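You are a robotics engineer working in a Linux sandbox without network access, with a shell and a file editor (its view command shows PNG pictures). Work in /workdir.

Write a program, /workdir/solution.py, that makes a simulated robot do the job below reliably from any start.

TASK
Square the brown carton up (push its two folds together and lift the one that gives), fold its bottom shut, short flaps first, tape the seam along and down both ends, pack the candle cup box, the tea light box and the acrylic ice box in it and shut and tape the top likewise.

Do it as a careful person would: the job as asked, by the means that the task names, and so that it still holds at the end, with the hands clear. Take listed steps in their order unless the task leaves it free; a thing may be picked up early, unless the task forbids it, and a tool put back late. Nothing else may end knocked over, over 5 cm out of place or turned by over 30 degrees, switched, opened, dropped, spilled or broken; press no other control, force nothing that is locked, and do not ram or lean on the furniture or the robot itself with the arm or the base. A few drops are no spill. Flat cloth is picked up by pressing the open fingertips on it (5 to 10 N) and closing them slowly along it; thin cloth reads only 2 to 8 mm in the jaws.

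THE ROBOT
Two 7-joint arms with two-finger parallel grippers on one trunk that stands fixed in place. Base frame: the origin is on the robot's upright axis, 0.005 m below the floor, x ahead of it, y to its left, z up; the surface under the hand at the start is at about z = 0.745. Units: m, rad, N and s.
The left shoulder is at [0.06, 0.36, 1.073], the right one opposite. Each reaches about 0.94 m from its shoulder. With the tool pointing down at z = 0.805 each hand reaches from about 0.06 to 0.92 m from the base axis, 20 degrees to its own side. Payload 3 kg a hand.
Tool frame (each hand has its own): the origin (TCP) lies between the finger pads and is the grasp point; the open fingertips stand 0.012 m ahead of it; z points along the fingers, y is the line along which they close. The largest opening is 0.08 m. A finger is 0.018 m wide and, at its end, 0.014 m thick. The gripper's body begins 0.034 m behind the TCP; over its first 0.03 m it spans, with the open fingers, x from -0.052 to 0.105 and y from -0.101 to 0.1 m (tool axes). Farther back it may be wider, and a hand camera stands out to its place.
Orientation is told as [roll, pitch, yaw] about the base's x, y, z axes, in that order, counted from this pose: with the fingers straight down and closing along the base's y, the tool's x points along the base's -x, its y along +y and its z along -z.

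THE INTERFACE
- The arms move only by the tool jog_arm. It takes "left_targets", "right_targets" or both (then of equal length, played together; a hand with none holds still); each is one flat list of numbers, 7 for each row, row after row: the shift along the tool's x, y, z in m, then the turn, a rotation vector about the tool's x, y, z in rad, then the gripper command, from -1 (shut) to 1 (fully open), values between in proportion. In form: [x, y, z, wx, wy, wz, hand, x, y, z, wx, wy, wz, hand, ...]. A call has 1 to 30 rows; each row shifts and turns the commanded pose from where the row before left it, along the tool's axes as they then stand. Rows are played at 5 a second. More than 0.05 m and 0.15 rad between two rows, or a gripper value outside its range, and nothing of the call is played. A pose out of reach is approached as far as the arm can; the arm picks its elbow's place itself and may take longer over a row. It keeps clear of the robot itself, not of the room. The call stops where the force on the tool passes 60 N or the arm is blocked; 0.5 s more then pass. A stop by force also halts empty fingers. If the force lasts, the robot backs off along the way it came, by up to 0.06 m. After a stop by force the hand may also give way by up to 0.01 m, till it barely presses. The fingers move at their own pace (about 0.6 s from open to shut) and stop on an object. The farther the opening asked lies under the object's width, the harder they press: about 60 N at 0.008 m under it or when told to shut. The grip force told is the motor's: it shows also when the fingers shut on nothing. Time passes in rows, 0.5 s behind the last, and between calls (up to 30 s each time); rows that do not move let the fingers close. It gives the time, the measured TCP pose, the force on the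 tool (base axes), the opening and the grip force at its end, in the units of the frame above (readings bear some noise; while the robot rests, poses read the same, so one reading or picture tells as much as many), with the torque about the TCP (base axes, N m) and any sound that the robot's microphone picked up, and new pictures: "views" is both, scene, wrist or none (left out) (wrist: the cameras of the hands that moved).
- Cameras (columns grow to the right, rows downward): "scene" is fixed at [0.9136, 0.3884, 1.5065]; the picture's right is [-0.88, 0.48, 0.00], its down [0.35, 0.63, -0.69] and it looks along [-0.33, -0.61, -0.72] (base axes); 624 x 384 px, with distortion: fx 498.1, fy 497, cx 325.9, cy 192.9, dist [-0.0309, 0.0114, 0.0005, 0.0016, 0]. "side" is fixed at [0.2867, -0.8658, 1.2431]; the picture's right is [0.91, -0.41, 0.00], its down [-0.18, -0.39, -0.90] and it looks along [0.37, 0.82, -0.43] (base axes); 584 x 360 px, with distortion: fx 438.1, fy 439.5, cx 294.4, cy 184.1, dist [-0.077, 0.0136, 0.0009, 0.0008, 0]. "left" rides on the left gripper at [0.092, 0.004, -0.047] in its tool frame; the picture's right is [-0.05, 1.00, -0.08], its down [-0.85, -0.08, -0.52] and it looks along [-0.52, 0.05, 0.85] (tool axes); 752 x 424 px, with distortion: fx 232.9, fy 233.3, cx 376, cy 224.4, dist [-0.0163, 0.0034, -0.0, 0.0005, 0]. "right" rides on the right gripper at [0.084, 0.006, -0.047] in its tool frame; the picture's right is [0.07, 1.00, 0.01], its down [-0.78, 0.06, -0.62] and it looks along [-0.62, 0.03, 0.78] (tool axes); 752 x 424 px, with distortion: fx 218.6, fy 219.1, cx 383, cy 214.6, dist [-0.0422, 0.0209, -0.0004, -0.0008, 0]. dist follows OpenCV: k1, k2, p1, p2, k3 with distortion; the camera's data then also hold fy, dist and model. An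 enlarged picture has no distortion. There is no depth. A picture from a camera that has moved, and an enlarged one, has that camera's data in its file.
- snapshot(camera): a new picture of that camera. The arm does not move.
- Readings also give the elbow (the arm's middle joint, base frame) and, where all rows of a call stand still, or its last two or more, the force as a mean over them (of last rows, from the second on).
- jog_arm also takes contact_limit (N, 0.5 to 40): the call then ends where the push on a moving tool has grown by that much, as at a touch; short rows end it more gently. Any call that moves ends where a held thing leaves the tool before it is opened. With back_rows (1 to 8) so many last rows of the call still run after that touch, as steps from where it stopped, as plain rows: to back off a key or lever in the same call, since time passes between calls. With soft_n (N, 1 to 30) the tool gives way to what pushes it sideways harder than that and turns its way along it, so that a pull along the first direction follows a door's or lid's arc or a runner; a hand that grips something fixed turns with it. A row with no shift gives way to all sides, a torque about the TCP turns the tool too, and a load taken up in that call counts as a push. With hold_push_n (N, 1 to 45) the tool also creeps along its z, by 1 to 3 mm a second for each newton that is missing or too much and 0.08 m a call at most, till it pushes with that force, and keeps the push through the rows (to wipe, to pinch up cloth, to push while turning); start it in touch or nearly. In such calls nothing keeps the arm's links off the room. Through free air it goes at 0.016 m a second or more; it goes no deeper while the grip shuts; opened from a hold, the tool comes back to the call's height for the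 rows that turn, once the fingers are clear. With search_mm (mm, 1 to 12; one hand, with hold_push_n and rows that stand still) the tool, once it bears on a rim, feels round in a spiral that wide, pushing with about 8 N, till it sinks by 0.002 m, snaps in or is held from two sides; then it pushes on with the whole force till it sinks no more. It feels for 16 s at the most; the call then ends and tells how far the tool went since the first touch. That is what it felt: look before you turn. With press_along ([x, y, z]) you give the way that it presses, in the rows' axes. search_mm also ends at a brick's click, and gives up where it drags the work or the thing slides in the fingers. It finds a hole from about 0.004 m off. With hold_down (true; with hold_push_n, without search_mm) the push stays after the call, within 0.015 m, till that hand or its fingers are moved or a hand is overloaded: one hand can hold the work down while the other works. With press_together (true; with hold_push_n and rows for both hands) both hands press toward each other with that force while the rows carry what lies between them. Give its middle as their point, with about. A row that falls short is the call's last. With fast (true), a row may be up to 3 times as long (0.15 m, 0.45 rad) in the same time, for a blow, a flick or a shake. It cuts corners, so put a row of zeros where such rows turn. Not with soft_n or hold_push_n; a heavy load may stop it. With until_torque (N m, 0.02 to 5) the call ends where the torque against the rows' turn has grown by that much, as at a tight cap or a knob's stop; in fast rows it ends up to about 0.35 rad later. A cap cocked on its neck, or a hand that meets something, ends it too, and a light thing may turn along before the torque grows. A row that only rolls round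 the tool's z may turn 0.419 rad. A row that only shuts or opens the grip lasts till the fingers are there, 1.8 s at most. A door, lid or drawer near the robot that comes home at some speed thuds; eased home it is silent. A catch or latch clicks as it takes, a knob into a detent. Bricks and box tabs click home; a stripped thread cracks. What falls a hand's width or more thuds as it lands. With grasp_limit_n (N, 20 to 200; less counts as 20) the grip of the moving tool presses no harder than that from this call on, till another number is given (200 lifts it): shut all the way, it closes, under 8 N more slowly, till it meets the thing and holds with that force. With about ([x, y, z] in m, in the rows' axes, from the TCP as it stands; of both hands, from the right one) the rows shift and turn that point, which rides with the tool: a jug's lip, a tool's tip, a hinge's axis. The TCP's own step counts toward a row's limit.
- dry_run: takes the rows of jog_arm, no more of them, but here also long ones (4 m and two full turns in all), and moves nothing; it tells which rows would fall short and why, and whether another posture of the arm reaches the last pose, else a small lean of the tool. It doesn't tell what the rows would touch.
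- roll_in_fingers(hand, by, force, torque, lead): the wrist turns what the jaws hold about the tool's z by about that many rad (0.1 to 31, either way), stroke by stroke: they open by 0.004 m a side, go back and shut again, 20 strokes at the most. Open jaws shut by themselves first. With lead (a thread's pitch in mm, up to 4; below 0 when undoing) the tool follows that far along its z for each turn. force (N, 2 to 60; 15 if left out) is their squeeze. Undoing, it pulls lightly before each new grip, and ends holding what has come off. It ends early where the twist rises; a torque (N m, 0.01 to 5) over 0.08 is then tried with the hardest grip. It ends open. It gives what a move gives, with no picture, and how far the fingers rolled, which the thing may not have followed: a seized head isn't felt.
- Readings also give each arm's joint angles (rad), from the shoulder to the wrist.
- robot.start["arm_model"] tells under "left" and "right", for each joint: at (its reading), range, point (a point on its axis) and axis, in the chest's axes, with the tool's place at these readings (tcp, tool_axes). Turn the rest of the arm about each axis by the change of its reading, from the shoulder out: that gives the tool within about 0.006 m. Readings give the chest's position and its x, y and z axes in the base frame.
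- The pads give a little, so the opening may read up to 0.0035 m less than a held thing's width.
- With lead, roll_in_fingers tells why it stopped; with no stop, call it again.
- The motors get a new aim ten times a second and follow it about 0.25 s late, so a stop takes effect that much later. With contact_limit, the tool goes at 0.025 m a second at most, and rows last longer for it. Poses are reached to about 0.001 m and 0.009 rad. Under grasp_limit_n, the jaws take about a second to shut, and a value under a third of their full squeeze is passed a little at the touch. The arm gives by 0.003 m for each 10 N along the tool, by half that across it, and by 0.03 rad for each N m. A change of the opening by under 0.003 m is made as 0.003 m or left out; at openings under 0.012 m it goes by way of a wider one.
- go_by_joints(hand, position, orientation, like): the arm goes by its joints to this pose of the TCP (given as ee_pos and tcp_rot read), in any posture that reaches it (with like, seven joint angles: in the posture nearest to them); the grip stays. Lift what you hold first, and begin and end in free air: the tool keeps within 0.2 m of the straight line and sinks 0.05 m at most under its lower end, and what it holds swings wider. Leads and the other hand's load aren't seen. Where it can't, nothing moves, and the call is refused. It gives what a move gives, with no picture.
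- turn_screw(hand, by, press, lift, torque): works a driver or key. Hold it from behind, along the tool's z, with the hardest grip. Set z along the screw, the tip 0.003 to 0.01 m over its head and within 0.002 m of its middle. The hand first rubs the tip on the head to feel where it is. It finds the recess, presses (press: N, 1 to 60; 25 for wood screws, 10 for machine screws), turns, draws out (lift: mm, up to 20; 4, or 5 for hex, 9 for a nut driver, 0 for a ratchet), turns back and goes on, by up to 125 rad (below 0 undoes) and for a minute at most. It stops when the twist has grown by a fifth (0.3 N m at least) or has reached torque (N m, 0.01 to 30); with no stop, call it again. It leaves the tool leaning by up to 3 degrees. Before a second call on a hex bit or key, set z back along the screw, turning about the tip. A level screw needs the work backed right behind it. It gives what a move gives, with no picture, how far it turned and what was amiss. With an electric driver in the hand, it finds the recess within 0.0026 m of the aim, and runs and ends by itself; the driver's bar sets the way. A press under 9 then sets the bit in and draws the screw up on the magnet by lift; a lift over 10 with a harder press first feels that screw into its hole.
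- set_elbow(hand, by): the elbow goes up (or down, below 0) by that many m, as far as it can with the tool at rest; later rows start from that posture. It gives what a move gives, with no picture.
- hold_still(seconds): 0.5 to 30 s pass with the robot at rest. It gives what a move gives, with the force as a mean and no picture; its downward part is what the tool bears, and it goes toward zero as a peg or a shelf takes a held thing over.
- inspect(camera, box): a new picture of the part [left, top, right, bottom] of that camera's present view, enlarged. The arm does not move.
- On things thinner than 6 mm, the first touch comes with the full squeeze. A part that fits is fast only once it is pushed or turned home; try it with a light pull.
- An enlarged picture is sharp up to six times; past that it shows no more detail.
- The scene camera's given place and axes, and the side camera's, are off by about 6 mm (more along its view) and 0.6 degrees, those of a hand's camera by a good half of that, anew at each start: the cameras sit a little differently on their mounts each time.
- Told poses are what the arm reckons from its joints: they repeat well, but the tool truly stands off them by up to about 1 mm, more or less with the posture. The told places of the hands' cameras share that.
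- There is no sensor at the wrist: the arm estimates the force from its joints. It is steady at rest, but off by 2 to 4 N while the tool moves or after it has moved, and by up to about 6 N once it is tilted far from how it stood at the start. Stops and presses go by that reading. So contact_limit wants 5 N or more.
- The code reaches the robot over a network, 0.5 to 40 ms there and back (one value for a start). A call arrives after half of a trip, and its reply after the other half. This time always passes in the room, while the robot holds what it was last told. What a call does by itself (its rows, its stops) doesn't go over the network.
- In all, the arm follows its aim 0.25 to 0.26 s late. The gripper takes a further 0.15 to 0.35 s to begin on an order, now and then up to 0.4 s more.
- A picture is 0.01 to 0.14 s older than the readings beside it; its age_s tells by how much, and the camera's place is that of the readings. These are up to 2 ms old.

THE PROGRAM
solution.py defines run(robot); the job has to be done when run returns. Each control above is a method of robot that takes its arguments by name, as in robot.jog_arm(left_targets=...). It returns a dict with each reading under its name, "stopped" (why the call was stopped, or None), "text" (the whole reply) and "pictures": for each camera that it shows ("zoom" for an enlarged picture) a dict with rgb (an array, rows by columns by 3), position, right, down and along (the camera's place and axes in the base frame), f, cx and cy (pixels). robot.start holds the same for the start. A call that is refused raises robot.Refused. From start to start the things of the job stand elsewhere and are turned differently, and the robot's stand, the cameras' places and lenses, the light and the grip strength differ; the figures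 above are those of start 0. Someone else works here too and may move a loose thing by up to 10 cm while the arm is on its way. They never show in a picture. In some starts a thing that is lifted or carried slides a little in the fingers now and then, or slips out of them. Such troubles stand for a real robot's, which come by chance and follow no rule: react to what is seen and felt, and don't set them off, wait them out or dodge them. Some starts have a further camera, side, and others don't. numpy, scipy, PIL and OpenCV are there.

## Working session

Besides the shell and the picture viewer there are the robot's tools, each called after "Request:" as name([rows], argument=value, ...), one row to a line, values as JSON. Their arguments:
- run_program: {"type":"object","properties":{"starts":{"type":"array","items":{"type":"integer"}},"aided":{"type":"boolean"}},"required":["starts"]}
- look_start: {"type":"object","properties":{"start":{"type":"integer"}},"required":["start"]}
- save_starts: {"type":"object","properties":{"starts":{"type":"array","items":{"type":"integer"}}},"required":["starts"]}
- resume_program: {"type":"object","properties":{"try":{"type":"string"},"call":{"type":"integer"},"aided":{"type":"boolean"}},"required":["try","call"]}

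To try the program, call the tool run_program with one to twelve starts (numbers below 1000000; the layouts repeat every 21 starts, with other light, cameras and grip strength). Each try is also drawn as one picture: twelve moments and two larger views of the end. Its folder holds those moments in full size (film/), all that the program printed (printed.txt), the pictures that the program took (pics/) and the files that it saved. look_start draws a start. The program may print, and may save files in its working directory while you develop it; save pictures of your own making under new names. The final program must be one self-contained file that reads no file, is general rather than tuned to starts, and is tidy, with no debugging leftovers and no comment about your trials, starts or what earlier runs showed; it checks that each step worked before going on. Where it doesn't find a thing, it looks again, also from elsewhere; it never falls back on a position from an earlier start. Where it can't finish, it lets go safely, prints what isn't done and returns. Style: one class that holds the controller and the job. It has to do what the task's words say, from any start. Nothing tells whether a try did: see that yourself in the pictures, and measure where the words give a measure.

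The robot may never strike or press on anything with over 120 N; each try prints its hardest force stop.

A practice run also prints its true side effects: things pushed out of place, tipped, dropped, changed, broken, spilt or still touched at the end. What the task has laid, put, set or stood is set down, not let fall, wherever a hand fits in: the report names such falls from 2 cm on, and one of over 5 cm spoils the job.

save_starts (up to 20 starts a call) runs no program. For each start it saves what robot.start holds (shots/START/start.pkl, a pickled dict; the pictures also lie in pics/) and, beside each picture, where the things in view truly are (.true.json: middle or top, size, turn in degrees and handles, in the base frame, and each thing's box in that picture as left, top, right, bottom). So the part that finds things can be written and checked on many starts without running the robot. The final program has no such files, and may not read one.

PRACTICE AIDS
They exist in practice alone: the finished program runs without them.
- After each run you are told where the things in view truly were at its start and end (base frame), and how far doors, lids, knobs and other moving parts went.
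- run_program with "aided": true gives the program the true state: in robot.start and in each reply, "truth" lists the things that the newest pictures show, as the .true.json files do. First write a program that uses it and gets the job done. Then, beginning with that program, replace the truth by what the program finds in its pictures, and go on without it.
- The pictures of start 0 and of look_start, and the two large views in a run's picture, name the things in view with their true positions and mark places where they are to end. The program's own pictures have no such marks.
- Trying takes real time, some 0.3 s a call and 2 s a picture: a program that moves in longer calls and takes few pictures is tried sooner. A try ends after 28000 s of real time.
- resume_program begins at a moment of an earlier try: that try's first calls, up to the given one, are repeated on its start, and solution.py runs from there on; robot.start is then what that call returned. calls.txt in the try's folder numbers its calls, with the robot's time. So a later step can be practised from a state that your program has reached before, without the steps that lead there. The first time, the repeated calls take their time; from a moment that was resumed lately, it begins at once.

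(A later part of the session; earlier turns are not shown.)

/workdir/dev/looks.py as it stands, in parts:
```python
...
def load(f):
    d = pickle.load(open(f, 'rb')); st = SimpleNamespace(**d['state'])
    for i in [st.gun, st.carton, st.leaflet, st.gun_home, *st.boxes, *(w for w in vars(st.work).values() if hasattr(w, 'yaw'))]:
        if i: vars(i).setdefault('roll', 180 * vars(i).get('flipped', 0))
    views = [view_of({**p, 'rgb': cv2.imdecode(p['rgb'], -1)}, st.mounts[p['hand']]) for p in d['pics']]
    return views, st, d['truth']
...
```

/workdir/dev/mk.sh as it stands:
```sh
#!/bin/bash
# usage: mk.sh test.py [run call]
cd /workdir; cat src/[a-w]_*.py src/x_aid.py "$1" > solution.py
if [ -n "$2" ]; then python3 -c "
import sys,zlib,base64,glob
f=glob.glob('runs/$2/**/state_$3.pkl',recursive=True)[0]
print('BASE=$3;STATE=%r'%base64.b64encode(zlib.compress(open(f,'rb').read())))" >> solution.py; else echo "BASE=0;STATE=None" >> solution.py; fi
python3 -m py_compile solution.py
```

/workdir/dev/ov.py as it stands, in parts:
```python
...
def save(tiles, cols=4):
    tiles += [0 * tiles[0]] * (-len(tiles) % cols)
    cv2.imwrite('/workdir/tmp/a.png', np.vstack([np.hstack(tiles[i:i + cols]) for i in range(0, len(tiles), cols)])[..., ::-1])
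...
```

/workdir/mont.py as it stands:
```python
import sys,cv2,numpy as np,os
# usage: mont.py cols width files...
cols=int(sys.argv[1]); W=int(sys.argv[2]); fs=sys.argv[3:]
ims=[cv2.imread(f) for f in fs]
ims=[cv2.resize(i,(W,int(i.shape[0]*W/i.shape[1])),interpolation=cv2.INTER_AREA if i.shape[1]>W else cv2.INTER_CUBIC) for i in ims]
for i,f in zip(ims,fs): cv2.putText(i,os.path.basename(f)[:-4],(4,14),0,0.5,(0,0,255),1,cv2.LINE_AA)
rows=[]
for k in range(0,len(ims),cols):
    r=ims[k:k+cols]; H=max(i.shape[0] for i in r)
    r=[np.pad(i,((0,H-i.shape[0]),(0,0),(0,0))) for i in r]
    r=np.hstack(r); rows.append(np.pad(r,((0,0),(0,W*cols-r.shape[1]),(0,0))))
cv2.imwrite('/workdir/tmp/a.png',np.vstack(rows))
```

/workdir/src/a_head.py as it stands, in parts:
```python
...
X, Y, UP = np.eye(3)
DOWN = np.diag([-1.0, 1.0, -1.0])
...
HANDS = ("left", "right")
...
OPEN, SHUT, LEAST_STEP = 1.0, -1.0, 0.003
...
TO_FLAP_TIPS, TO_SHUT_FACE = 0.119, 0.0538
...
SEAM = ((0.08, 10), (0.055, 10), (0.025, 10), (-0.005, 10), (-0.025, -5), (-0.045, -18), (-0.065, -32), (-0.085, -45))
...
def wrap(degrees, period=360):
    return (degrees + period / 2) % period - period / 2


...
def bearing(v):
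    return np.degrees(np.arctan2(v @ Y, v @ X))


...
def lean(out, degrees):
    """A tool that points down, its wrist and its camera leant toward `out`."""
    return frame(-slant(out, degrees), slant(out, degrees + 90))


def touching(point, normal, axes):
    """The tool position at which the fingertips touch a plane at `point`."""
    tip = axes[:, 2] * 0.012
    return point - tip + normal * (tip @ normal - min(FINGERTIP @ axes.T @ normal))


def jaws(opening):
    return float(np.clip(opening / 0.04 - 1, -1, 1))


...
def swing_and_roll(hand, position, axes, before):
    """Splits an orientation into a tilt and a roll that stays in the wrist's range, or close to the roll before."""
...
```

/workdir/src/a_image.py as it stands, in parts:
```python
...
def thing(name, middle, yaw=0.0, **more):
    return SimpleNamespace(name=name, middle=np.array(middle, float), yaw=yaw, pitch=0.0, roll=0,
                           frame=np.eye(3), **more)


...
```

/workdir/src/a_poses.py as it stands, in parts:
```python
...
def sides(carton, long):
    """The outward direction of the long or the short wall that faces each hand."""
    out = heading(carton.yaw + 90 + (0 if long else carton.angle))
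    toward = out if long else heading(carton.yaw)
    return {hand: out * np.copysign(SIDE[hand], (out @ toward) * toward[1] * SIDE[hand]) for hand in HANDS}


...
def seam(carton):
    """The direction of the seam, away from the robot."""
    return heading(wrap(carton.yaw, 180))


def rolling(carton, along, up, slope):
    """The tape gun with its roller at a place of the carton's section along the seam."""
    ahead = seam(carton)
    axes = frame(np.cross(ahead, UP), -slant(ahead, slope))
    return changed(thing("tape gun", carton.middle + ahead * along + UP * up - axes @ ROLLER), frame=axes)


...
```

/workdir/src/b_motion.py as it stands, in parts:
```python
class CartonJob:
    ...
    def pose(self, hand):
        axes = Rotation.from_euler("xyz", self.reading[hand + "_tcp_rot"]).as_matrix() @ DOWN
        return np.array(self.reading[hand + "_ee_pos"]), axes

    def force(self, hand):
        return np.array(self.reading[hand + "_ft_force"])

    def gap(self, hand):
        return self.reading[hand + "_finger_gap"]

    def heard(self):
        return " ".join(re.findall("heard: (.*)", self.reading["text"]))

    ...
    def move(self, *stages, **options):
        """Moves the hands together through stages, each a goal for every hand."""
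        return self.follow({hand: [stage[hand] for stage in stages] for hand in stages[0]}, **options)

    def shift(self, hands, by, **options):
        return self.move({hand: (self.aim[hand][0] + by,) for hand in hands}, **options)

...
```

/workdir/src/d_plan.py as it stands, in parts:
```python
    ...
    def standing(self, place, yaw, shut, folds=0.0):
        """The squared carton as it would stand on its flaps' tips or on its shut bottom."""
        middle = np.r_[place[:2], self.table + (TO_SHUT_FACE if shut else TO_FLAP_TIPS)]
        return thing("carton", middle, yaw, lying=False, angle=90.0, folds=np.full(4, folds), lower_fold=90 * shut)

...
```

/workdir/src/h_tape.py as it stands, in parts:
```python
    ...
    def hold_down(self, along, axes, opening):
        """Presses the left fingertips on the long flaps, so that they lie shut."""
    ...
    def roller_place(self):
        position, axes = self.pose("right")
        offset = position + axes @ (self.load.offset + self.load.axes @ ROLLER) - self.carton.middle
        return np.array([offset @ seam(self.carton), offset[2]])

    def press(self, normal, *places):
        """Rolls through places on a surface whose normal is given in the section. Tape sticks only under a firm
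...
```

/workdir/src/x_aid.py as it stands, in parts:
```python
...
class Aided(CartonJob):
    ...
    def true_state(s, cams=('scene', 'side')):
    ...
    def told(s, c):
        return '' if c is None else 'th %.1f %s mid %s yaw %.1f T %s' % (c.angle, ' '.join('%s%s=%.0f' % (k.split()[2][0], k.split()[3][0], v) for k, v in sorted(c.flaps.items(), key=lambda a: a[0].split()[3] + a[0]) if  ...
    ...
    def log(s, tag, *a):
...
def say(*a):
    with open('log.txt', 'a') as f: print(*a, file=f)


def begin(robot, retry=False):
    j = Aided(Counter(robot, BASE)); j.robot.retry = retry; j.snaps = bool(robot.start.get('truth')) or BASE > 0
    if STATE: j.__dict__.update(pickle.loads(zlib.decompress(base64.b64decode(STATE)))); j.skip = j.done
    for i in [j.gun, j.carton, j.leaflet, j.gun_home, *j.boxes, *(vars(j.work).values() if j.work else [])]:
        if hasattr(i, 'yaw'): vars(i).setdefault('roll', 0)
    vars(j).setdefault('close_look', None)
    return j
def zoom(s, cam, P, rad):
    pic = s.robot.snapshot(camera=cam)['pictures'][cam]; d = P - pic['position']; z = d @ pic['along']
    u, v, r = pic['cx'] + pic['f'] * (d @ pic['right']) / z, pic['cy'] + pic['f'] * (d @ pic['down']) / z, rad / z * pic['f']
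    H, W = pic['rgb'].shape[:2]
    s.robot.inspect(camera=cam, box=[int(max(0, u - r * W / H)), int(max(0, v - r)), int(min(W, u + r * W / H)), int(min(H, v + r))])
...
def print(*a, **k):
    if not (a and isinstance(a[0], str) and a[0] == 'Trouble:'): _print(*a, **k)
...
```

```bash
cd /workdir && cat src/a_poses.py | head -190
```

```text
# ---------------------------------------------------------------------- poses of the hands

def opening(carton, angle, press, prop_lean, lift_lean):
    """Both hands at the folds of the lying carton: one props the fold on the table, the other lifts the one
    that gives."""
    along, edge = heading(carton.yaw), FINGERTIP[3]
    prop, lifter = HANDS if along[1] < 0 else HANDS[::-1]
    low = carton.middle - along * LENGTH / 2
    high = carton.middle + along * LENGTH / 2 + slant(along, 90 - angle) * WIDTH
    prop_axes, lift_axes = lean(-along, prop_lean), lean(along, lift_lean)
    height = 0.0155 * sin(prop_lean) + 0.0025 * cos(prop_lean) + 0.0004 - BOARD
    steep = angle > 50
    inward = press / 2 + steep * (height * cos(angle) - BOARD) / sin(angle)
    return {prop: (low + UP * height + along * inward - prop_axes @ edge, prop_axes, jaws(0.04)),
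            lifter: (high - unit(high - low) * press / 2 + steep * (UP * 0.003 - along * 0.002) - lift_axes @ edge,
                     lift_axes, jaws(0.04))}


def raising(carton, away=0.0):
    """The ways, (hand, pose), to take the bottom flap of the lying carton's uppermost wall, or to stand `away`
    from it."""
    along, bottom = heading(carton.yaw), heading(carton.yaw - 90)
    hinge = carton.middle + slant(along, 90 - carton.angle) * WIDTH + bottom * (LONG_HINGE + away)
    return [(hand, (*on_flap(hinge - slant(bottom, 45) * 0.014, bottom, along * along[1] * SIDE[hand], 45), OPEN))
            for hand in HANDS]


def dangling(pose, carton, goal, height):
    """Where a hand's pose on that flap comes to when the carton hangs so high over a goal."""
    out, camera = heading(goal.yaw + 90), turn(UP, goal.yaw - carton.yaw) @ pose[1][:, 0]
    return hinge_of(goal, out) + UP * (0.054 + height), frame(-slant(out, 5 + 83 * height), camera)


def sides(carton, long):
    """The outward direction of the long or the short wall that faces each hand."""
    out = heading(carton.yaw + 90 + (0 if long else carton.angle))
    toward = out if long else heading(carton.yaw)
    return {hand: out * np.copysign(SIDE[hand], (out @ toward) * toward[1] * SIDE[hand]) for hand in HANDS}


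def hinge_of(carton, out):
    """The middle of the upper hinge of the wall that faces `out`."""
    along, across = heading(carton.yaw), heading(carton.yaw + carton.angle)
    if abs(out @ along) < 0.1:
        return carton.middle + across * np.sign(out @ across) * WIDTH / 2 + UP * LONG_HINGE
    return carton.middle + along * np.sign(out @ along) * LENGTH / 2 + UP * SHORT_HINGE


def held_flaps(carton, long):
    """For each hand its flap: the hinge, the outward direction and the side of the hand's camera."""
    return {hand: (hinge_of(carton, out), out, np.cross(UP, out) * SIDE[hand])
            for hand, out in sides(carton, long).items()}


def on_flap(hinge, out, camera, splay, tilt=None):
    """A hand that holds a flap which is splayed outward by so many degrees."""
    return hinge + slant(out, splay) * 0.05, frame(-slant(out, splay if tilt is None else tilt), camera)


def bending(flaps, splay, lift):
    return {hand: raised(on_flap(*flap, splay), lift) for hand, flap in flaps.items()}


def flap_index(carton, out):
    return int(np.argmax([heading(carton.yaw + side + wall) @ out
                          for side in (-90, 90) for wall in (carton.angle, 180)]))


def near_flap(carton):
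    """The outward direction of the open flap that faces the robot, or else the left."""
    outs = [out for long in (False, True) for out in sides(carton, long).values()]
    return min(outs, key=lambda out: out @ [1, -0.5, 0] + (carton.folds[flap_index(carton, out)] > 20))


def far_side(carton):
    """The outward direction of the long wall that faces away from the robot."""
    return heading(wrap(carton.yaw + 90, 180))


def swivelling(carton, goal, by):
    """The carton's near flap at steps along a turn and a slide to a goal."""
    out, flaps = near_flap(carton), []
    for step in between(carton, changed(carton, middle=goal, yaw=carton.yaw + by)):
        turned = turn(UP, step.yaw - carton.yaw) @ out
        flaps.append((hinge_of(step, turned), turned, np.cross(turned, UP)))
    return flaps


def on_face(carton, out, fold, radius, axes):
    """A hand whose fingertips touch the outside of a flap that is folded inward by so many degrees."""
    normal = slant(out, 90 - fold)
    return touching(hinge_of(carton, out) + slant(out, -fold) * radius + normal * BOARD, normal, axes), axes, jaws(0.07)


def pushing(carton, outs, fold, away=0.0):
    """Hands that push their flaps in from the side, or stand `away` from them."""
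    folds, radii, leans = np.transpose(PUSHING)
    return {hand: back_from(on_face(carton, out, fold, np.interp(fold, folds, radii),
                                    lean(out, np.interp(fold, folds, leans))), away)
            for hand, out in outs.items()}


def pressing(carton, out):
    """The poses through which a hand presses a half folded long flap home from above."""
    return [on_face(carton, out, fold, 0.046, frame(-slant(out, 18), -out)) for fold in (35, 52, 67, 84, 100)]


def bracing(carton, hand):
    """The poses through which a hand presses its half folded long flap home with one finger, till the other one
    stands against the wall below."""
    hinge, out, camera = held_flaps(carton, True)[hand]
    axes, gap = frame(-slant(out, 35), camera), 0.057
    edge = axes[:, 2] * 0.012 + slant(out, -55) * gap / 2
    return [(hinge + slant(out, -fold) * 0.0445 + slant(out, 90 - fold) * BOARD - edge, axes, jaws(gap))
            for fold in (35, 52, 67, 84, 98)]


def trapping(carton, fold, height, away=0.0):
    """The left hand on the side edge of the far long flap, or `away` from it; the right one's open fingertips so high
    over both short flaps."""
    out, side = far_side(carton), np.cross(UP, far_side(carton))
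    flap = slant(out, -fold)
    edge = hinge_of(carton, out) + flap * 0.061 + side * (LENGTH / 2 - 0.013)
    return {"left": back_from((edge, frame(-side - flap * 0.15, -flap)), away),
            "right": (carton.middle - out * 0.03 + UP * (SHORT_HINGE + BOARD + 0.012 + height), frame(-UP, -out), OPEN)}


def clasping(carton, lift, turned, squeeze):
    """Both hands with their fingertips on the long walls of the carton, which is lifted and turned end over end."""
    outs, poses = sides(carton, True), {}
    for hand, out in outs.items():
        axes = turn(outs["left"], turned) @ lean(out, 77 + 26 * turned / 180)
        spot = carton.middle + UP * (lift - 0.009) + out * (WIDTH / 2 + BOARD - squeeze)
        poses[hand] = touching(spot, out, axes), axes, OPEN
    return poses


def shifting(carton):
    """The hands that take a standing carton along: one at an open flap if there is one, or else both at its walls."""
    if min(carton.folds) < 20:
        return {"left": on_flap(*swivelling(carton, carton.middle, 0)[0], 20)}
    return clasping(carton, 0.02, 2 * carton.lower_fold, -0.03)


def seam(carton):
    """The direction of the seam, away from the robot."""
    return heading(wrap(carton.yaw, 180))


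def rolling(carton, along, up, slope):
    """The tape gun with its roller at a place of the carton's section along the seam."""
    ahead = seam(carton)
    axes = frame(np.cross(ahead, UP), -slant(ahead, slope))
    return changed(thing("tape gun", carton.middle + ahead * along + UP * up - axes @ ROLLER), frame=axes)


def grips(item, pitches):
    """The ways, (hand, pose), to grip the tape gun by its handle or a box across its width. Where any grip will do,
    a gun that points toward the robot is gripped the other way round."""
    along = heading(item.yaw)
    if item.name == "tape gun":
        position = item.middle + UP * 0.001 - along * 0.02 * bool(item.roll)
        averted = pitches == PITCHES and abs(roll_of("right", position, frame(-UP, -along))) > 140
        return [("right", (position, frame(-UP, along if averted else -along), jaws(0.055)))]
    _, width, height = item.size
    poses = [(item.middle + UP * (height / 2 - 0.015) + slant(way, pitch) * 0.012, frame(-slant(way, pitch), -way),
              jaws(width + 0.016)) for way in (along, -along) for pitch in pitches]
    return [(hand, pose) for pose in poses for hand in HANDS]


def on_roll(gun, short, tilt, gap):
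    """The way to set the edge of the right hand's far pad on the gun's roll, so far short of its middle."""
    roll = gun.middle + axes_of(gun) @ (ROLL_TOP * [1, 1, cos(gun.roll)])
    out = unit((roll - shoulder("right")) * [1, 1, 0])
    axes = frame(-slant(out, -tilt), np.cross(out, UP))
    return "right", (roll - out * short - axes @ [0, -gap / 2, 0.012], axes, jaws(gap))


def tipping(gun, table):
    """The ways, (hand, poses), to take an upright gun by the rim of its roll and lean it toward its side plate."""
    along, axes = heading(gun.yaw), axes_of(gun)
    foot = np.r_[(gun.middle + axes @ (ROLL_TOP * [1, 1, -1]))[:2], table]
    holds = [(UP * 0.058 + slant(out, tilt) * 0.042 + axes[:, 2] * ROLL_TOP[2], lean(out, tilt))
             for tilt in (0, -25, 25) for out in (-along, along)]
    spins = [turn(along, -gun.roll * share) for share in np.linspace(0, 0.45, 6)]
    return [(hand, [(foot + spin @ rim, spin @ tool) for spin in spins]) for rim, tool in holds for hand in HANDS]


def presses(item):
    """The ways, (hand, pose), to set fingertips on a thing's top. On the tape gun they reach as far as they can."""
```

```bash
cd /workdir && ls runs/143_start209/pics | tail -30 | head -12; ls runs/143_start209/pics | grep -c side; cat > dev/t_209.py <<'E'


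def run(robot):
    s = begin(robot, False); s.snaps = False
    try:
        c = s.true_state(); say(s.told(c))
        s.table = c.middle[2] - 0.119
        lp, la = s.pose('left')
        yaw = wrap(bearing(la[:, 1]) - 90, 180)
        s.carton = s.standing(c.middle, yaw, False, 90.0); s.squared = True
        s.carton.middle = c.middle.copy()
        spot = s.carton.middle - seam(s.carton) * 0.07 + UP * TO_SHUT_FACE
        d = lp - touching(spot, UP, lean(-seam(s.carton), 20))
        say('left off', d, 'yaw', yaw, c.yaw)
        s.carton.middle[:2] += d[:2]
        s.gun = thing('tape gun', [0.8, -0.4, 0.776])
        s.load = SimpleNamespace(hand='right', item=s.gun, offset=np.array([0, 0, 0.001]), axes=DOWN, empty=0.0)
        rp, ra = s.pose('right')
        want = rolling(s.carton, -0.005, 0.06, 10)
        off = want.middle - rp; say('offset', ra.T @ off, s.roller_place(), 'axes', ra.T @ want.frame)
        now = ra @ s.load.offset; now[:2] = off[:2]; s.load.offset = ra.T @ now
        say(robot.start['truth'] and s.robot.truth.get('red tape gun'))
        s.grip = {'left': jaws(0.074), 'right': SHUT}
        for h in HANDS: s.wound[h] = swing_and_roll(h, *s.pose(h), 99)[3]
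        s.roller = np.array([*s.roller_place(), 10]); s.holding_down = True
        s.aim['right'] = (rp - UP * 0.004, ra)
        def tell(t): say(t, s.roller_place(), s.force('right'), 'L', s.force('left'), round(s.gap('right'), 4), s.heard(), s.told(s.true_state()))
        cam = 'side' if 'side' in robot.start['pictures'] else 'scene'
        tell('start'); zoom(s, cam, s.carton.middle + UP * 0.05, 0.2)
        left = sides(s.carton, True)["left"]
        places = [(along, 0.06, slope) for along, slope in SEAM]
        s.shift(["left"], UP * 0.06, speed=0.1); tell('up')
        s.move({"left": (s.aim["left"][0] + left * 0.2 + UP * 0.03, lean(left, 15), jaws(0.028))}); tell('aside')
        for p in places[4:]:
            s.press((0, 1), p); tell(p); zoom(s, cam, s.carton.middle + UP * 0.05, 0.2)
        s.hold_down(0.06, lean(left, 15), 0.028); tell('held'); zoom(s, cam, s.carton.middle + UP * 0.05, 0.2)
    except Exception as e: say('CRASH', traceback.format_exc())
E
grep -n "def standing" -A8 src/*.py; grep -n "def travel" -A22 src/*.py; dev/mk.sh dev/t_209.py
```

```text
330_right.json
330_right.png
332_left.json
332_left.png
332_right.json
332_right.png
337_left.json
337_left.png
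337_right.json
337_right.png
339_left.json
339_left.png
2
src/d_plan.py:7:    def standing(self, place, yaw, shut, folds=0.0):
src/d_plan.py-8-        """The squared carton as it would stand on its flaps' tips or on its shut bottom."""
src/d_plan.py-9-        middle = np.r_[place[:2], self.table + (TO_SHUT_FACE if shut else TO_FLAP_TIPS)]
src/d_plan.py-10-        return thing("carton", middle, yaw, lying=False, angle=90.0, folds=np.full(4, folds), lower_fold=90 * shut)
src/d_plan.py-11-
src/d_plan.py-12-    def upended(self, carton):
src/d_plan.py-13-        """The carton on its flaps' tips at the place of the work, turned the shortest way for work on the
src/d_plan.py-14-        short flaps."""
src/d_plan.py-15-        yaw = carton.yaw + wrap(self.work.yaws[False] - carton.yaw, 180)
src/b_motion.py:145:    def travel(self, goals):
src/b_motion.py-146-        """Goes up, over and down to goals in free air. What the hands then lack is made up in the next move."""
src/b_motion.py-147-        way_to = self.low_way if self.load and self.load.hand in goals else self.high_way
src/b_motion.py-148-        ways = {hand: [*way_to(hand, goal), goal, goal] for hand, goal in goals.items()}
src/b_motion.py-149-        there = all(length(goal[0] - self.aim[hand][0]) < 0.005 for hand, goal in goals.items())
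src/b_motion.py-150-        self.follow({hand: way[-2 * there:] for hand, way in ways.items()})
src/b_motion.py-151-        self.aim.update({hand: self.pose(hand) for hand in goals})
src/b_motion.py-152-
src/b_motion.py-153-    def home(self, *hands, twist=0.6):
src/b_motion.py-154-        """Brings hands aside, and unwinds an arm whose shoulder has twisted by more than so much."""
src/b_motion.py-155-        goals = {hand: (np.array([0.45, 0.56 * SIDE[hand] - 0.04, self.table + 0.33]), DOWN) for hand in hands}
src/b_motion.py-156-        try:
src/b_motion.py-157-            if not all(alike(self.aim[hand], goals[hand]) for hand in hands):
src/b_motion.py-158-                self.travel(goals)
src/b_motion.py-159-        except RuntimeError as trouble:
src/b_motion.py-160-            require(all(self.aim[hand][0][2] > self.table + 0.25 and self.keeps_hold(hand) for hand in hands), trouble)
src/b_motion.py-161-        for hand, goal in goals.items():
src/b_motion.py-162-            if self.twist(hand) > twist or not alike(self.aim[hand], goal):
src/b_motion.py-163-                with suppress(self.robot.Refused):
src/b_motion.py-164-                    self.reading = self.robot.go_by_joints(hand=hand, position=goal[0].tolist(),
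src/b_motion.py-165-                                                           orientation=[0, 0, 0], like=REST)
src/b_motion.py-166-                self.aim[hand] = self.pose(hand)
src/b_motion.py-167-
```

Request:
resume_program(try="143_start209", call=219, aided=true)

```text
start 209: the program ran to its end; ended at 678 s after 40 calls; force stops 0; side effects: carton back bottom is still touched; carton taper is still touched; picture: runs/145_start209/film.png
truly, at the start (base frame, m): brown carton middle [0.649, -0.271, 0.749], turned -33.0 degrees; candle cup box middle [0.785, -0.097, 0.768], turned 63.0 degrees; brown carton inside top [0.625, -0.309, 0.818], turned -33.0 degrees; tea light box middle [0.602, 0.026, 0.766], turned -42.0 degrees; acrylic ice box middle [0.423, -0.028, 0.767], turned 81.0 degrees; brown carton left bottom flap middle [0.582, -0.324, 0.755], turned to 0.0 degrees (shut 90.0, open 0.0); brown carton front bottom flap middle [0.603, -0.343, 0.749], turned to 0.0 degrees (shut 90.0, open 0.0); brown carton left top flap middle [0.671, -0.188, 0.755], turned to 0.0 degrees (shut 90.0, open 0.0); brown carton left wall middle [0.626, -0.256, 0.755], turned to 2.0 degrees (shut 90.0, open 0.0); brown carton front top flap middle [0.696, -0.2, 0.749], turned to 0.0 degrees (shut 90.0, open 0.0); brown carton back bottom flap middle [0.715, -0.417, 0.758], turned to 0.0 degrees (shut 90.0, open 0.0)
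truly, at the end (base frame, m): brown carton middle [0.241, -0.022, 0.568], turned -95.0 degrees; candle cup box middle [0.8, -0.651, 0.768], turned -27.0 degrees; tea light box middle [0.765, 0.131, 0.766], turned 18.0 degrees; acrylic ice box middle [0.798, -0.103, 0.767], turned 141.0 degrees; red tape gun middle [0.42, -0.03, 1.084], turned -5.0 degrees; leaflet middle [1.021, -0.042, 0.88], turned -51.0 degrees; brown carton right top flap middle [0.302, -0.059, 0.695], turned to -3.6 degrees (shut 90.0, open 0.0); brown carton back top flap middle [0.3, 0.063, 0.697], turned to -3.6 degrees (shut 90.0, open 0.0)
truly, parts that move: brown carton left bottom flap turns from 90 (shut) to 0 (open) degrees: 0 at the start, -24.1 to 114.5 on the way, 90 at the end; brown carton front bottom flap turns from 90 (shut) to 0 (open) degrees: 0 at the start, 0 to 90.3 on the way, 90.3 at the end; brown carton left top flap turns from 90 (shut) to 0 (open) degrees: 0 at the start, -1.8 to 0 on the way, -1.3 at the end; brown carton left wall turns from 90 (shut) to 0 (open) degrees: 2 at the start, 2 to 135 on the way, 89.5 at the end; brown carton front top flap turns from 90 (shut) to 0 (open) degrees: 0 at the start, 0 to 2.5 on the way, 1.6 at the end; brown carton back bottom flap turns from 90 (shut) to 0 (open) degrees: 0 at the start, -11.2 to 90.3 on the way, 90.3 at the end; brown carton back wall turns from 90 (shut) to 0 (open) degrees: 178 at the start, 45 to 178 on the way, 89.4 at the end; brown carton back top flap turns from 90 (shut) to 0 (open) degrees: 0 at the start, -3.8 to 2 on the way, -3.6 at the end
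```

```bash
cd /workdir && cat runs/145_start209/log.txt | cut -c1-330; ls runs/145_start209/pics | grep zoom.png; python3 mont.py 3 500 $(ls $PWD/runs/145_start209/pics/*zoom.png)
```

```text
th 89.5 bb=90 fb=90 lb=90 rb=90 mid [ 0.572 -0.032  0.866] yaw -179.7 T [-0.001  0.001 -1.   ]
left off [ 0.0016 -0.0022 -0.0003] yaw -0.7460046374269353 -179.66137013691332
offset [-0.0114 -0.0075 -0.0005] [0.0209 0.0653] axes [[-0.9949 -0.1002  0.0097]
 [-0.1002  0.995   0.    ]
 [-0.0096 -0.001  -1.    ]]
{'name': 'red tape gun', 'centre': [0.672, -0.035, 1.075], 'size': [0.307, 0.125, 0.058], 'yaw': 1.0, 'tilt': 91, 'foot_top_z': [0.91, 1.241], 'handles': [[0.623, -0.035, 1.157]]}
start [0.0126 0.0653] [11.9  5.1 12. ] L [-8.6  0.8 18. ] 0.032  th 89.5 bb=90 fb=90 lb=90 rb=90 mid [ 0.572 -0.032  0.866] yaw -179.6 T [ 0.     0.001 -1.   ]
  [7] ['heard: snap, thud']
up [-0.011   0.0653] [-3.3  6.9 -0.3] L [-0.3  0.4 -0.2] 0.0221 snap, thud th 90.6 bt=-4 rt=-4 mid [0.23  0.022 0.625] yaw -94.6 T [0.982 0.038 0.185]
aside [-0.0107  0.0652] [-3.1  5.8 -1.3] L [-0.8 -0.1  0.8] 0.0221  th 88.9 bt=-4 rt=-4 mid [0.229 0.02  0.625] yaw -94.0 T [0.984 0.047 0.171]
13 roll: [-0.025   0.0629 -5.    ] [-0.0475  0.0706] R[-3.4  6.4 -2.9] L[-1.2 -0.4  0.6]
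(-0.025, 0.06, -5) [-0.0475  0.0706] [-3.4  6.4 -2.9] L [-1.2 -0.4  0.6] 0.0221  th 88.9 bt=-4 rt=-4 mid [0.229 0.019 0.625] yaw -93.9 T [0.984 0.05  0.171]
18 roll: [ -0.045    0.0682 -18.    ] [-0.068  0.078] R[-3.1  6.6 -1.2] L[-0.3  1.1 -0.1]
(-0.045, 0.06, -18) [-0.068  0.078] [-3.1  6.6 -1.2] L [-0.3  1.1 -0.1] 0.0221  th 88.9 bt=-4 rt=-4 mid [0.229 0.019 0.625] yaw -93.9 T [0.984 0.05  0.171]
23 roll: [ -0.065    0.0747 -32.    ] [-0.087   0.0866] R[-4.   5.5 -2.5] L[-0.7 -0.3  0. ]
(-0.065, 0.06, -32) [-0.087   0.0866] [-4.   5.5 -2.5] L [-0.7 -0.3  0. ] 0.0221  th 88.9 bt=-4 rt=-4 mid [0.229 0.019 0.625] yaw -93.8 T [0.984 0.052 0.171]
28 roll: [ -0.085    0.0818 -45.    ] [-0.1054  0.0961] R[-3.4  6.3 -1.9] L[-1.2 -1.   0. ]
(-0.085, 0.06, -45) [-0.1054  0.0961] [-3.4  6.3 -1.9] L [-1.2 -1.   0. ] 0.0221  th 88.9 bt=-4 rt=-4 mid [0.229 0.019 0.625] yaw -93.8 T [0.984 0.052 0.171]
  [34] ['the left forearm leant on something, up to 8 N']
  [35] ['the left forearm leant on something, up to 11 N']
  [36] ['the left forearm leant on something, up to 10 N']
36 holding:  L[-1.   0.6  0.3] R[-7.4  7.4 -8.5] | 
held [-0.1124  0.0903] [-7.4  7.4 -8.5] L [-1.   0.6  0.3] 0.0278  th 88.9 bt=-4 rt=-4 mid [0.229 0.017 0.624] yaw -94.1 T [0.983 0.053 0.174]
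267_zoom.png
278_zoom.png
283_zoom.png
288_zoom.png
293_zoom.png
301_zoom.png
```

View /workdir/tmp/a.png

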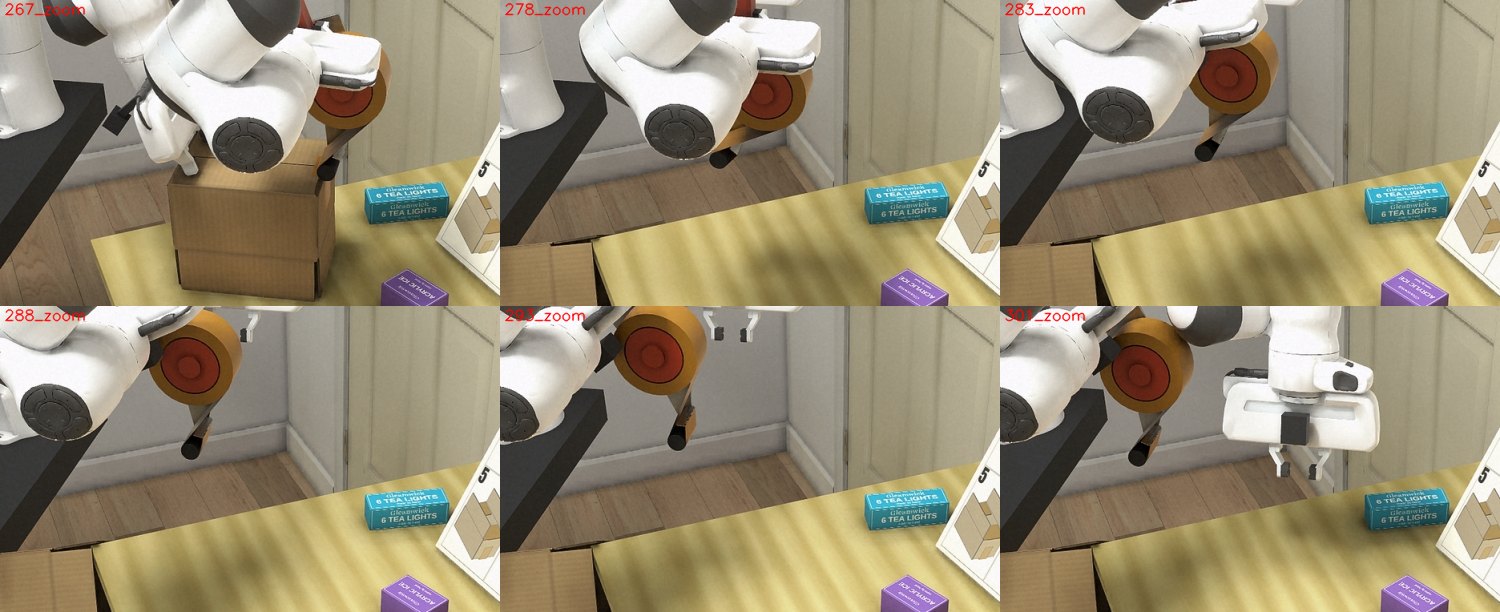

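```bash
cd /workdir && python3 -c "
from PIL import Image
a=Image.open('runs/145_start209/pics/267_zoom.png'); print(a.size)
W,H=a.size
a.crop((int(W*0.5),int(H*0.3),int(W*0.8),int(H*0.7))).resize((900,740),Image.LANCZOS).save('tmp/a.png')"
sed -n 14,62p src/a_head.py; grep -n "def has_load" -A12 src/*.py; grep -n "def look_at_load" -A24 src/*.py; ls -d runs/14[0-2]_* runs/13[0-8]_* | head -50
```

```text
(624, 382)
NOWHERE = np.zeros((0, 3))
HANDS = ("left", "right")
SIDE = {"left": 1.0, "right": -1.0}
OTHER = {"left": "right", "right": "left"}
OPEN, SHUT, LEAST_STEP = 1.0, -1.0, 0.003
ARM, TABLE = 0.715, 0.743
ATTEMPTS, MOST_CALLS = 10, 30
REST = [0.0, -0.3, 0.0, 2.4, 0.0, 1.0, 0.0]
# Where the left hand looks round from: x, y, z, turn inward and tilt. The right hand mirrors it.
SURVEY = ((0.48, 0.2, 1.16, 0, -12), (0.72, 0.25, 1.1, 0, 0), (0.6, 0.17, 1.13, 85, -8), (0.6, 0.14, 1.13, 165, -15))

# The carton, in metres: wall lengths, hinge heights over its middle, flaps.
LENGTH, WIDTH, BOARD = 0.19, 0.135, 0.0035
LONG_HINGE, SHORT_HINGE, FLAP = 0.0503, 0.046, 0.0675
TO_FLAP_TIPS, TO_SHUT_FACE = 0.119, 0.0538
FLAT = 2.0
# Opening it: the angle between its walls, how far the hands press past the folds, and the lean of each hand.
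OPENING = ((FLAT, -0.02, 10, 20), (FLAT, 0, 10, 20), (FLAT, 0.018, 10, 20), (6, 0.018, 10, 20), (15, 0.012, 10, 20),
           (30, 0.007, 10, 20), (45, 0.005, 12, 25), (60, 0.001, 25, 30), (72, 0.001, 31, 30), (83, 0.001, 31, 30))
# Pushing a flap: its fold, how far from its hinge it is touched, and the hand's lean.
# The pads meet the flap squarely as long as they can: slanted, they slip, and the light carton slides away.
PUSHING = ((-62, 0.05, 62), (-25, 0.044, 84), (0, 0.044, 84), (15, 0.043, 74), (30, 0.043, 62), (45, 0.0385, 57),
           (60, 0.03, 57), (90, 0.027, 57), (105, 0.024, 57), (130, 0.021, 55))
# Bending flaps outward and easing them back: their splay, and how far the carton is lifted by them.
SPLAYING = ((45, 0), (60, 0.01), (75, 0.03), (90, 0.05), (107, 0.08), (90, 0.06), (70, 0.03), (55, 0.01), (55, 0.001))
# Rolling the tape on: places along the seam, and the slope of the gun there.
SEAM = ((0.08, 10), (0.055, 10), (0.025, 10), (-0.005, 10), (-0.025, -5), (-0.045, -18), (-0.065, -32), (-0.085, -45))
# The roller's outermost places: along the seam, over the carton's middle, and the slope of the gun.
TAPE_CORNERS = ((0.14, 0.1, 10), (0.14, 0.007, 10), (-0.085, 0.062, -45), (-0.12, 0.064, -65), (-0.11, 0.005, -65))

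BOXES = {
    "candle cup box": (0.115, 0.052, 0.042),
    "tea light box": (0.12, 0.042, 0.038),
    "acrylic ice box": (0.075, 0.05, 0.04),
}
# Where each goes, along the carton from its middle and over the table, and the roll and the pitch of the hand that
# sets it there: rolled, the hand dips deeper into the opening.
PACKING = {
    "candle cup box": (0.0365, 0.042, 15, 12),
    "tea light box": (-0.0365, 0.043, -15, 12),
    "acrylic ice box": (0.025, 0.0705, 0, 0),
}
# The leans along a box with which a hand may grip it, and the angles by which the gun may droop in the fingers.
PITCHES, DROOPS = (0, -22, 22), (0, 7, 14, 21)

# Colours, as Lab's a and b over its lightness.
TINTS = {"candle cup box": (0.0, 0.0), "tea light box": (-0.26, -0.14), "acrylic ice box": (0.33, -0.39),
         "tape gun": (0.68, 0.47), "leaflet": (0.0, 0.05)}
CELL = 0.003
src/e_handle.py:104:    def has_load(self):
src/e_handle.py-105-        hand = self.load.hand
src/e_handle.py-106-        return abs(self.gap(hand) - self.load_width()) < 0.005 and self.squeezes(hand, self.load.empty)
src/e_handle.py-107-
src/e_handle.py-108-    def keeps_hold(self, hand):
src/e_handle.py-109-        """Whether a hand still has the thing or the flap that it has shut on, if any."""
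src/e_handle.py-110-        if self.load and self.load.hand == hand:
src/e_handle.py-111-            return self.has_load()
src/e_handle.py-112-        return self.grip[hand] != SHUT or self.gap(hand) > 0.0012
src/e_handle.py-113-
src/e_handle.py-114-    def check_load(self):
src/e_handle.py-115-        require(self.has_load(), "the %s is not in the fingers" % self.load.item.name)
src/e_handle.py-116-
src/e_handle.py:117:    def look_at_load(self, hand, droops=(0,)):
src/e_handle.py-118-        """Sees with a hand's camera how the held thing sits between the fingers, where it may have drooped by
src/e_handle.py-119-        such angles."""
src/e_handle.py-120-        load, views, found = self.load, self.look([hand]), []
src/e_handle.py-121-        self.check_load()
src/e_handle.py-122-        position, axes = self.pose(load.hand)
src/e_handle.py-123-        for droop in droops:
src/e_handle.py-124-            seen = changed(load.item, middle=position + axes @ load.offset,
src/e_handle.py-125-                           frame=axes @ load.axes @ turn(X, load.item.roll), yaw=0.0, pitch=droop)
src/e_handle.py-126-            knobs = [(seen, "middle", seen.frame[:, axis] * 0.004) for axis in (0, 2)] + [(seen, "pitch", 5.0)]
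src/e_handle.py-127-            found.append((fit(views, [seen], knobs, span=40), seen))
src/e_handle.py-128-        support, seen = max(found, key=first)
src/e_handle.py-129-        self.log("load", seen, support)
src/e_handle.py-130-        if support > 0.35:
src/e_handle.py-131-            load.offset, load.axes = axes.T @ (seen.middle - position), axes.T @ axes_of(seen)
src/e_handle.py-132-
src/e_handle.py-133-    def holding(self, goal):
src/e_handle.py-134-        """The pose of the hand that brings the held thing to a goal."""
src/e_handle.py-135-        axes = axes_of(goal) @ self.load.axes.T
src/e_handle.py-136-        return goal.middle - axes @ self.load.offset, axes
src/e_handle.py-137-
src/e_handle.py-138-    def set_down(self, goal, over=0.02, slack=0.008):
src/e_handle.py-139-        """Lowers the held thing to a goal, feeling its way from so high over it, and lets it go."""
src/e_handle.py-140-        hand, item = self.load.hand, self.load.item
src/e_handle.py-141-        self.travel({hand: raised(self.holding(goal), over + 0.04)})
runs/130_start17
runs/131_start150
runs/131_start154
runs/131_start155
runs/131_start156
runs/131_start157
runs/131_start158
runs/131_start159
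runs/131_start160
runs/131_start161
runs/131_start162
runs/131_start163
runs/131_start164
runs/132_start156
runs/133_start164
runs/134_start164
runs/135_start156
runs/135_start17
runs/136_start165
runs/136_start166
runs/136_start167
runs/136_start168
runs/136_start169
runs/136_start170
runs/136_start171
runs/136_start172
runs/136_start173
runs/136_start174
runs/136_start175
runs/136_start176
runs/137_start10
runs/137_start2
runs/137_start4
runs/137_start5
runs/138_start17
runs/138_start177
runs/138_start178
runs/138_start179
runs/138_start180
runs/138_start181
runs/138_start182
runs/138_start183
runs/138_start184
runs/138_start185
runs/138_start186
runs/138_start187
runs/140_start194
runs/140_start197
runs/141_start197
runs/142_start197
```

View /workdir/tmp/a.png

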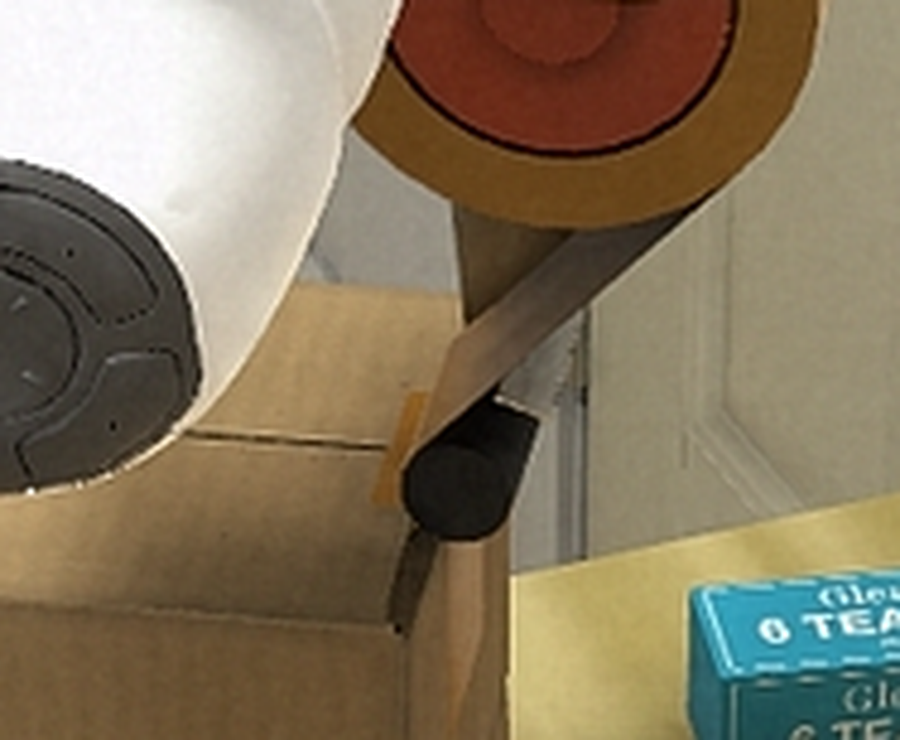

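```bash
cd /workdir && grep -n "^ROLLER\|ROLLING_FORCE" src/a_head.py; python3 - <<'E'
import glob,re
for f in sorted(glob.glob('runs/13[168]_*/log.txt')):
    L=open(f).read().split('\n'); g=None
    for i,l in enumerate(L):
        if 'load: tape gun' in l: g=l.split('gap')[1]
        if re.search(r'roll: \[ *0\.087 +0\.064',l):
            rows=[x for x in L[i-5:i+9] if ' roll: ' in x]
            def p(x):
                n=[float(v) for v in re.findall(r'-?\d+\.\d*',x.split('roll:')[1])]
                return '%.0f/%.0f %.0f/%.0f'%(n[3]*1e3,n[4]*1e3,n[5],n[7])
            k=rows.index(l)
            print(f[5:17],g,' | '.join(('*' if j==k else '')+p(x) for j,x in enumerate(rows) if k-1<=j<=k+6))
            break
E
grep -l " roll: .* gap " runs/*/log.txt | tail -5
```

```text
64:HOLDING_FORCE, ROLLING_FORCE = 20, 8
76:ROLLER = np.array([0.1807, -0.0327, 0.0])
131_start150  0.0220 40 N 106/40 5/-10 | *87/64 -1/-9 | 86/62 -1/-6 | 85/61 -0/-3 | 77/61 -2/-1 | 53/61 -1/-1
131_start154  0.0220 39 N 105/40 8/-5 | *87/64 3/-4 | 85/62 4/3 | 78/62 5/7 | 52/62 4/6 | 23/62 3/7
131_start155  0.0221 59 N 109/40 5/-5 | *87/63 0/-3 | 87/59 0/-3 | 85/58 0/5 | 78/58 2/7 | 54/58 -2/7 | 24/58 0/5
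131_start157  0.0221 65 N 110/40 6/-5 | *87/64 1/-6 | 87/61 0/-5 | 87/58 1/-4 | 86/58 2/2 | 78/58 1/3 | 53/58 1/4
131_start158  0.0221 28 N 104/40 7/-7 | *88/63 0/-7 | 86/60 1/-4 | 85/59 2/-0 | 79/59 2/2 | 53/59 2/3 | 23/59 1/3
131_start159  0.0220 32 N 104/41 6/-5 | *87/64 2/-4 | 87/62 1/-4 | 86/59 1/-2 | 85/59 2/2 | 78/59 2/3 | 53/59 2/4
131_start160  0.0221 23 N 101/41 6/-3 | *87/64 0/-3 | 87/61 -0/-2 | 86/60 1/4 | 78/60 1/6 | 53/60 3/6
131_start161  0.0221 31 N 97/40 6/-4 | *86/64 0/-6 | 86/61 -0/-4 | 84/60 0/1 | 77/60 0/4 | 52/60 0/5
131_start162  0.0221 26 N 101/41 4/-3 | *87/64 0/-4 | 86/61 0/-3 | 85/61 1/4 | 78/61 0/5 | 53/61 0/6
131_start163  0.0220 44 N 108/40 11/-7 | *87/63 4/-3 | 87/60 4/-2 | 86/58 4/4 | 79/58 6/3 | 54/58 6/4 | 23/58 5/6
131_start164  0.0218 50 N 110/39 9/-2 | *87/64 2/-1 | 86/60 3/-0 | 86/58 2/6 | 79/58 4/9 | 53/58 4/10 | 23/58 4/11
136_start165  0.0220 61 N 108/40 6/-5 | *86/64 1/-5 | 86/62 -1/-4 | 86/59 0/-4 | 85/58 0/3 | 77/58 1/4 | 53/58 0/6
136_start166  0.0221 33 N 106/40 6/-4 | *87/64 1/-6 | 87/61 1/-5 | 85/60 1/2 | 78/60 2/3 | 53/60 3/2
136_start167  0.0221 65 N 110/40 8/-4 | *87/63 3/-5 | 88/60 3/-3 | 86/59 2/3 | 79/60 2/4 | 53/59 4/4 | 23/60 3/8
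136_start168  0.0220 55 N 108/40 5/-5 | *87/64 1/-3 | 87/62 -0/-2 | 87/59 -1/-3 | 86/58 0/4 | 79/58 1/5 | 53/58 3/6
136_start169  0.0220 22 N 103/40 7/-6 | *87/64 -0/-6 | 87/62 1/0 | 79/60 -0/-1 | 53/60 3/4 | 23/60 1/4
136_start170  0.0220 52 N 109/40 4/-4 | *88/63 -1/-3 | 87/60 -2/-1 | 86/60 -1/5 | 79/60 -2/5 | 55/60 -1/5 | 24/60 -1/5
136_start172  0.0219 35 N 105/40 10/-8 | *87/63 3/-7 | 87/59 2/-6 | 86/60 3/1 | 79/59 3/0 | 53/59 5/1
136_start173  0.0220 49 N 108/40 9/-5 | *86/64 3/-3 | 86/60 2/-2 | 85/59 3/4 | 78/59 4/6 | 52/59 4/3 | 22/59 3/5
136_start174  0.0220 46 N 108/39 6/-6 | *87/64 1/-6 | 87/61 1/-5 | 86/59 1/0 | 78/59 1/2 | 53/59 2/2 | 23/59 2/2
136_start175  0.0220 24 N 99/40 6/-2 | *87/64 2/-1 | 87/60 1/0 | 85/60 3/6 | 79/60 3/5 | 54/60 2/6 | 24/59 4/7
136_start176  0.0221 61 N 108/40 8/-4 | *86/64 1/-3 | 86/61 2/-4 | 85/60 4/4 | 77/59 3/5 | 52/59 3/8 | 23/59 3/6
138_start177  0.0220 64 N 107/40 10/-6 | *86/64 4/-3 | 86/62 4/-3 | 85/60 4/2 | 77/60 5/6 | 52/60 3/6 | 21/60 6/7
138_start178  0.0219 47 N 110/40 10/-5 | *88/64 4/-4 | 87/60 5/-3 | 87/58 5/3 | 78/58 6/6 | 53/59 7/4 | 23/59 7/5
138_start179  0.0220 29 N 104/41 6/-7 | *86/64 -0/-7 | 87/61 1/-8 | 86/59 0/-4 | 84/59 0/-0 | 78/59 2/1 | 52/59 1/1 | 23/59 2/1
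138_start180  0.0220 23 N 102/40 4/-6 | *87/63 -1/-5 | 87/60 -1/-5 | 86/59 0/2 | 79/59 -0/3 | 54/59 1/3 | 23/59 0/5
138_start181  0.0220 54 N 109/40 8/-4 | *86/64 2/-3 | 86/61 1/-3 | 86/59 1/-2 | 85/59 1/4 | 79/59 2/4 | 54/59 2/5
138_start182  0.0220 31 N 106/40 6/-5 | *87/64 1/-2 | 88/61 -1/-0 | 86/59 0/4 | 78/59 1/5 | 53/59 2/5
138_start183  0.0219 20 N 95/41 4/-1 | *86/64 -1/-1 | 88/60 -2/1 | 86/59 -1/7 | 78/59 1/9 | 53/59 0/9
138_start185  0.0220 54 N 110/40 7/-12 | *87/64 1/-11 | 87/61 -1/-10 | 87/59 2/-7 | 79/59 4/-4 | 54/59 2/-3 | 24/59 2/-4
138_start186  0.0220 51 N 109/40 8/-7 | *87/64 3/-5 | 86/61 2/-4 | 86/59 2/-3 | 85/59 2/3 | 79/59 4/3 | 53/59 4/2 | 23/59 4/4
138_start187  0.0220 31 N 100/40 6/-7 | *86/64 0/-6 | 86/61 1/-4 | 84/61 1/2 | 78/61 1/2 | 52/61 2/2
runs/111_start98/log.txt
runs/127_start143/log.txt
runs/128_start143/log.txt
```

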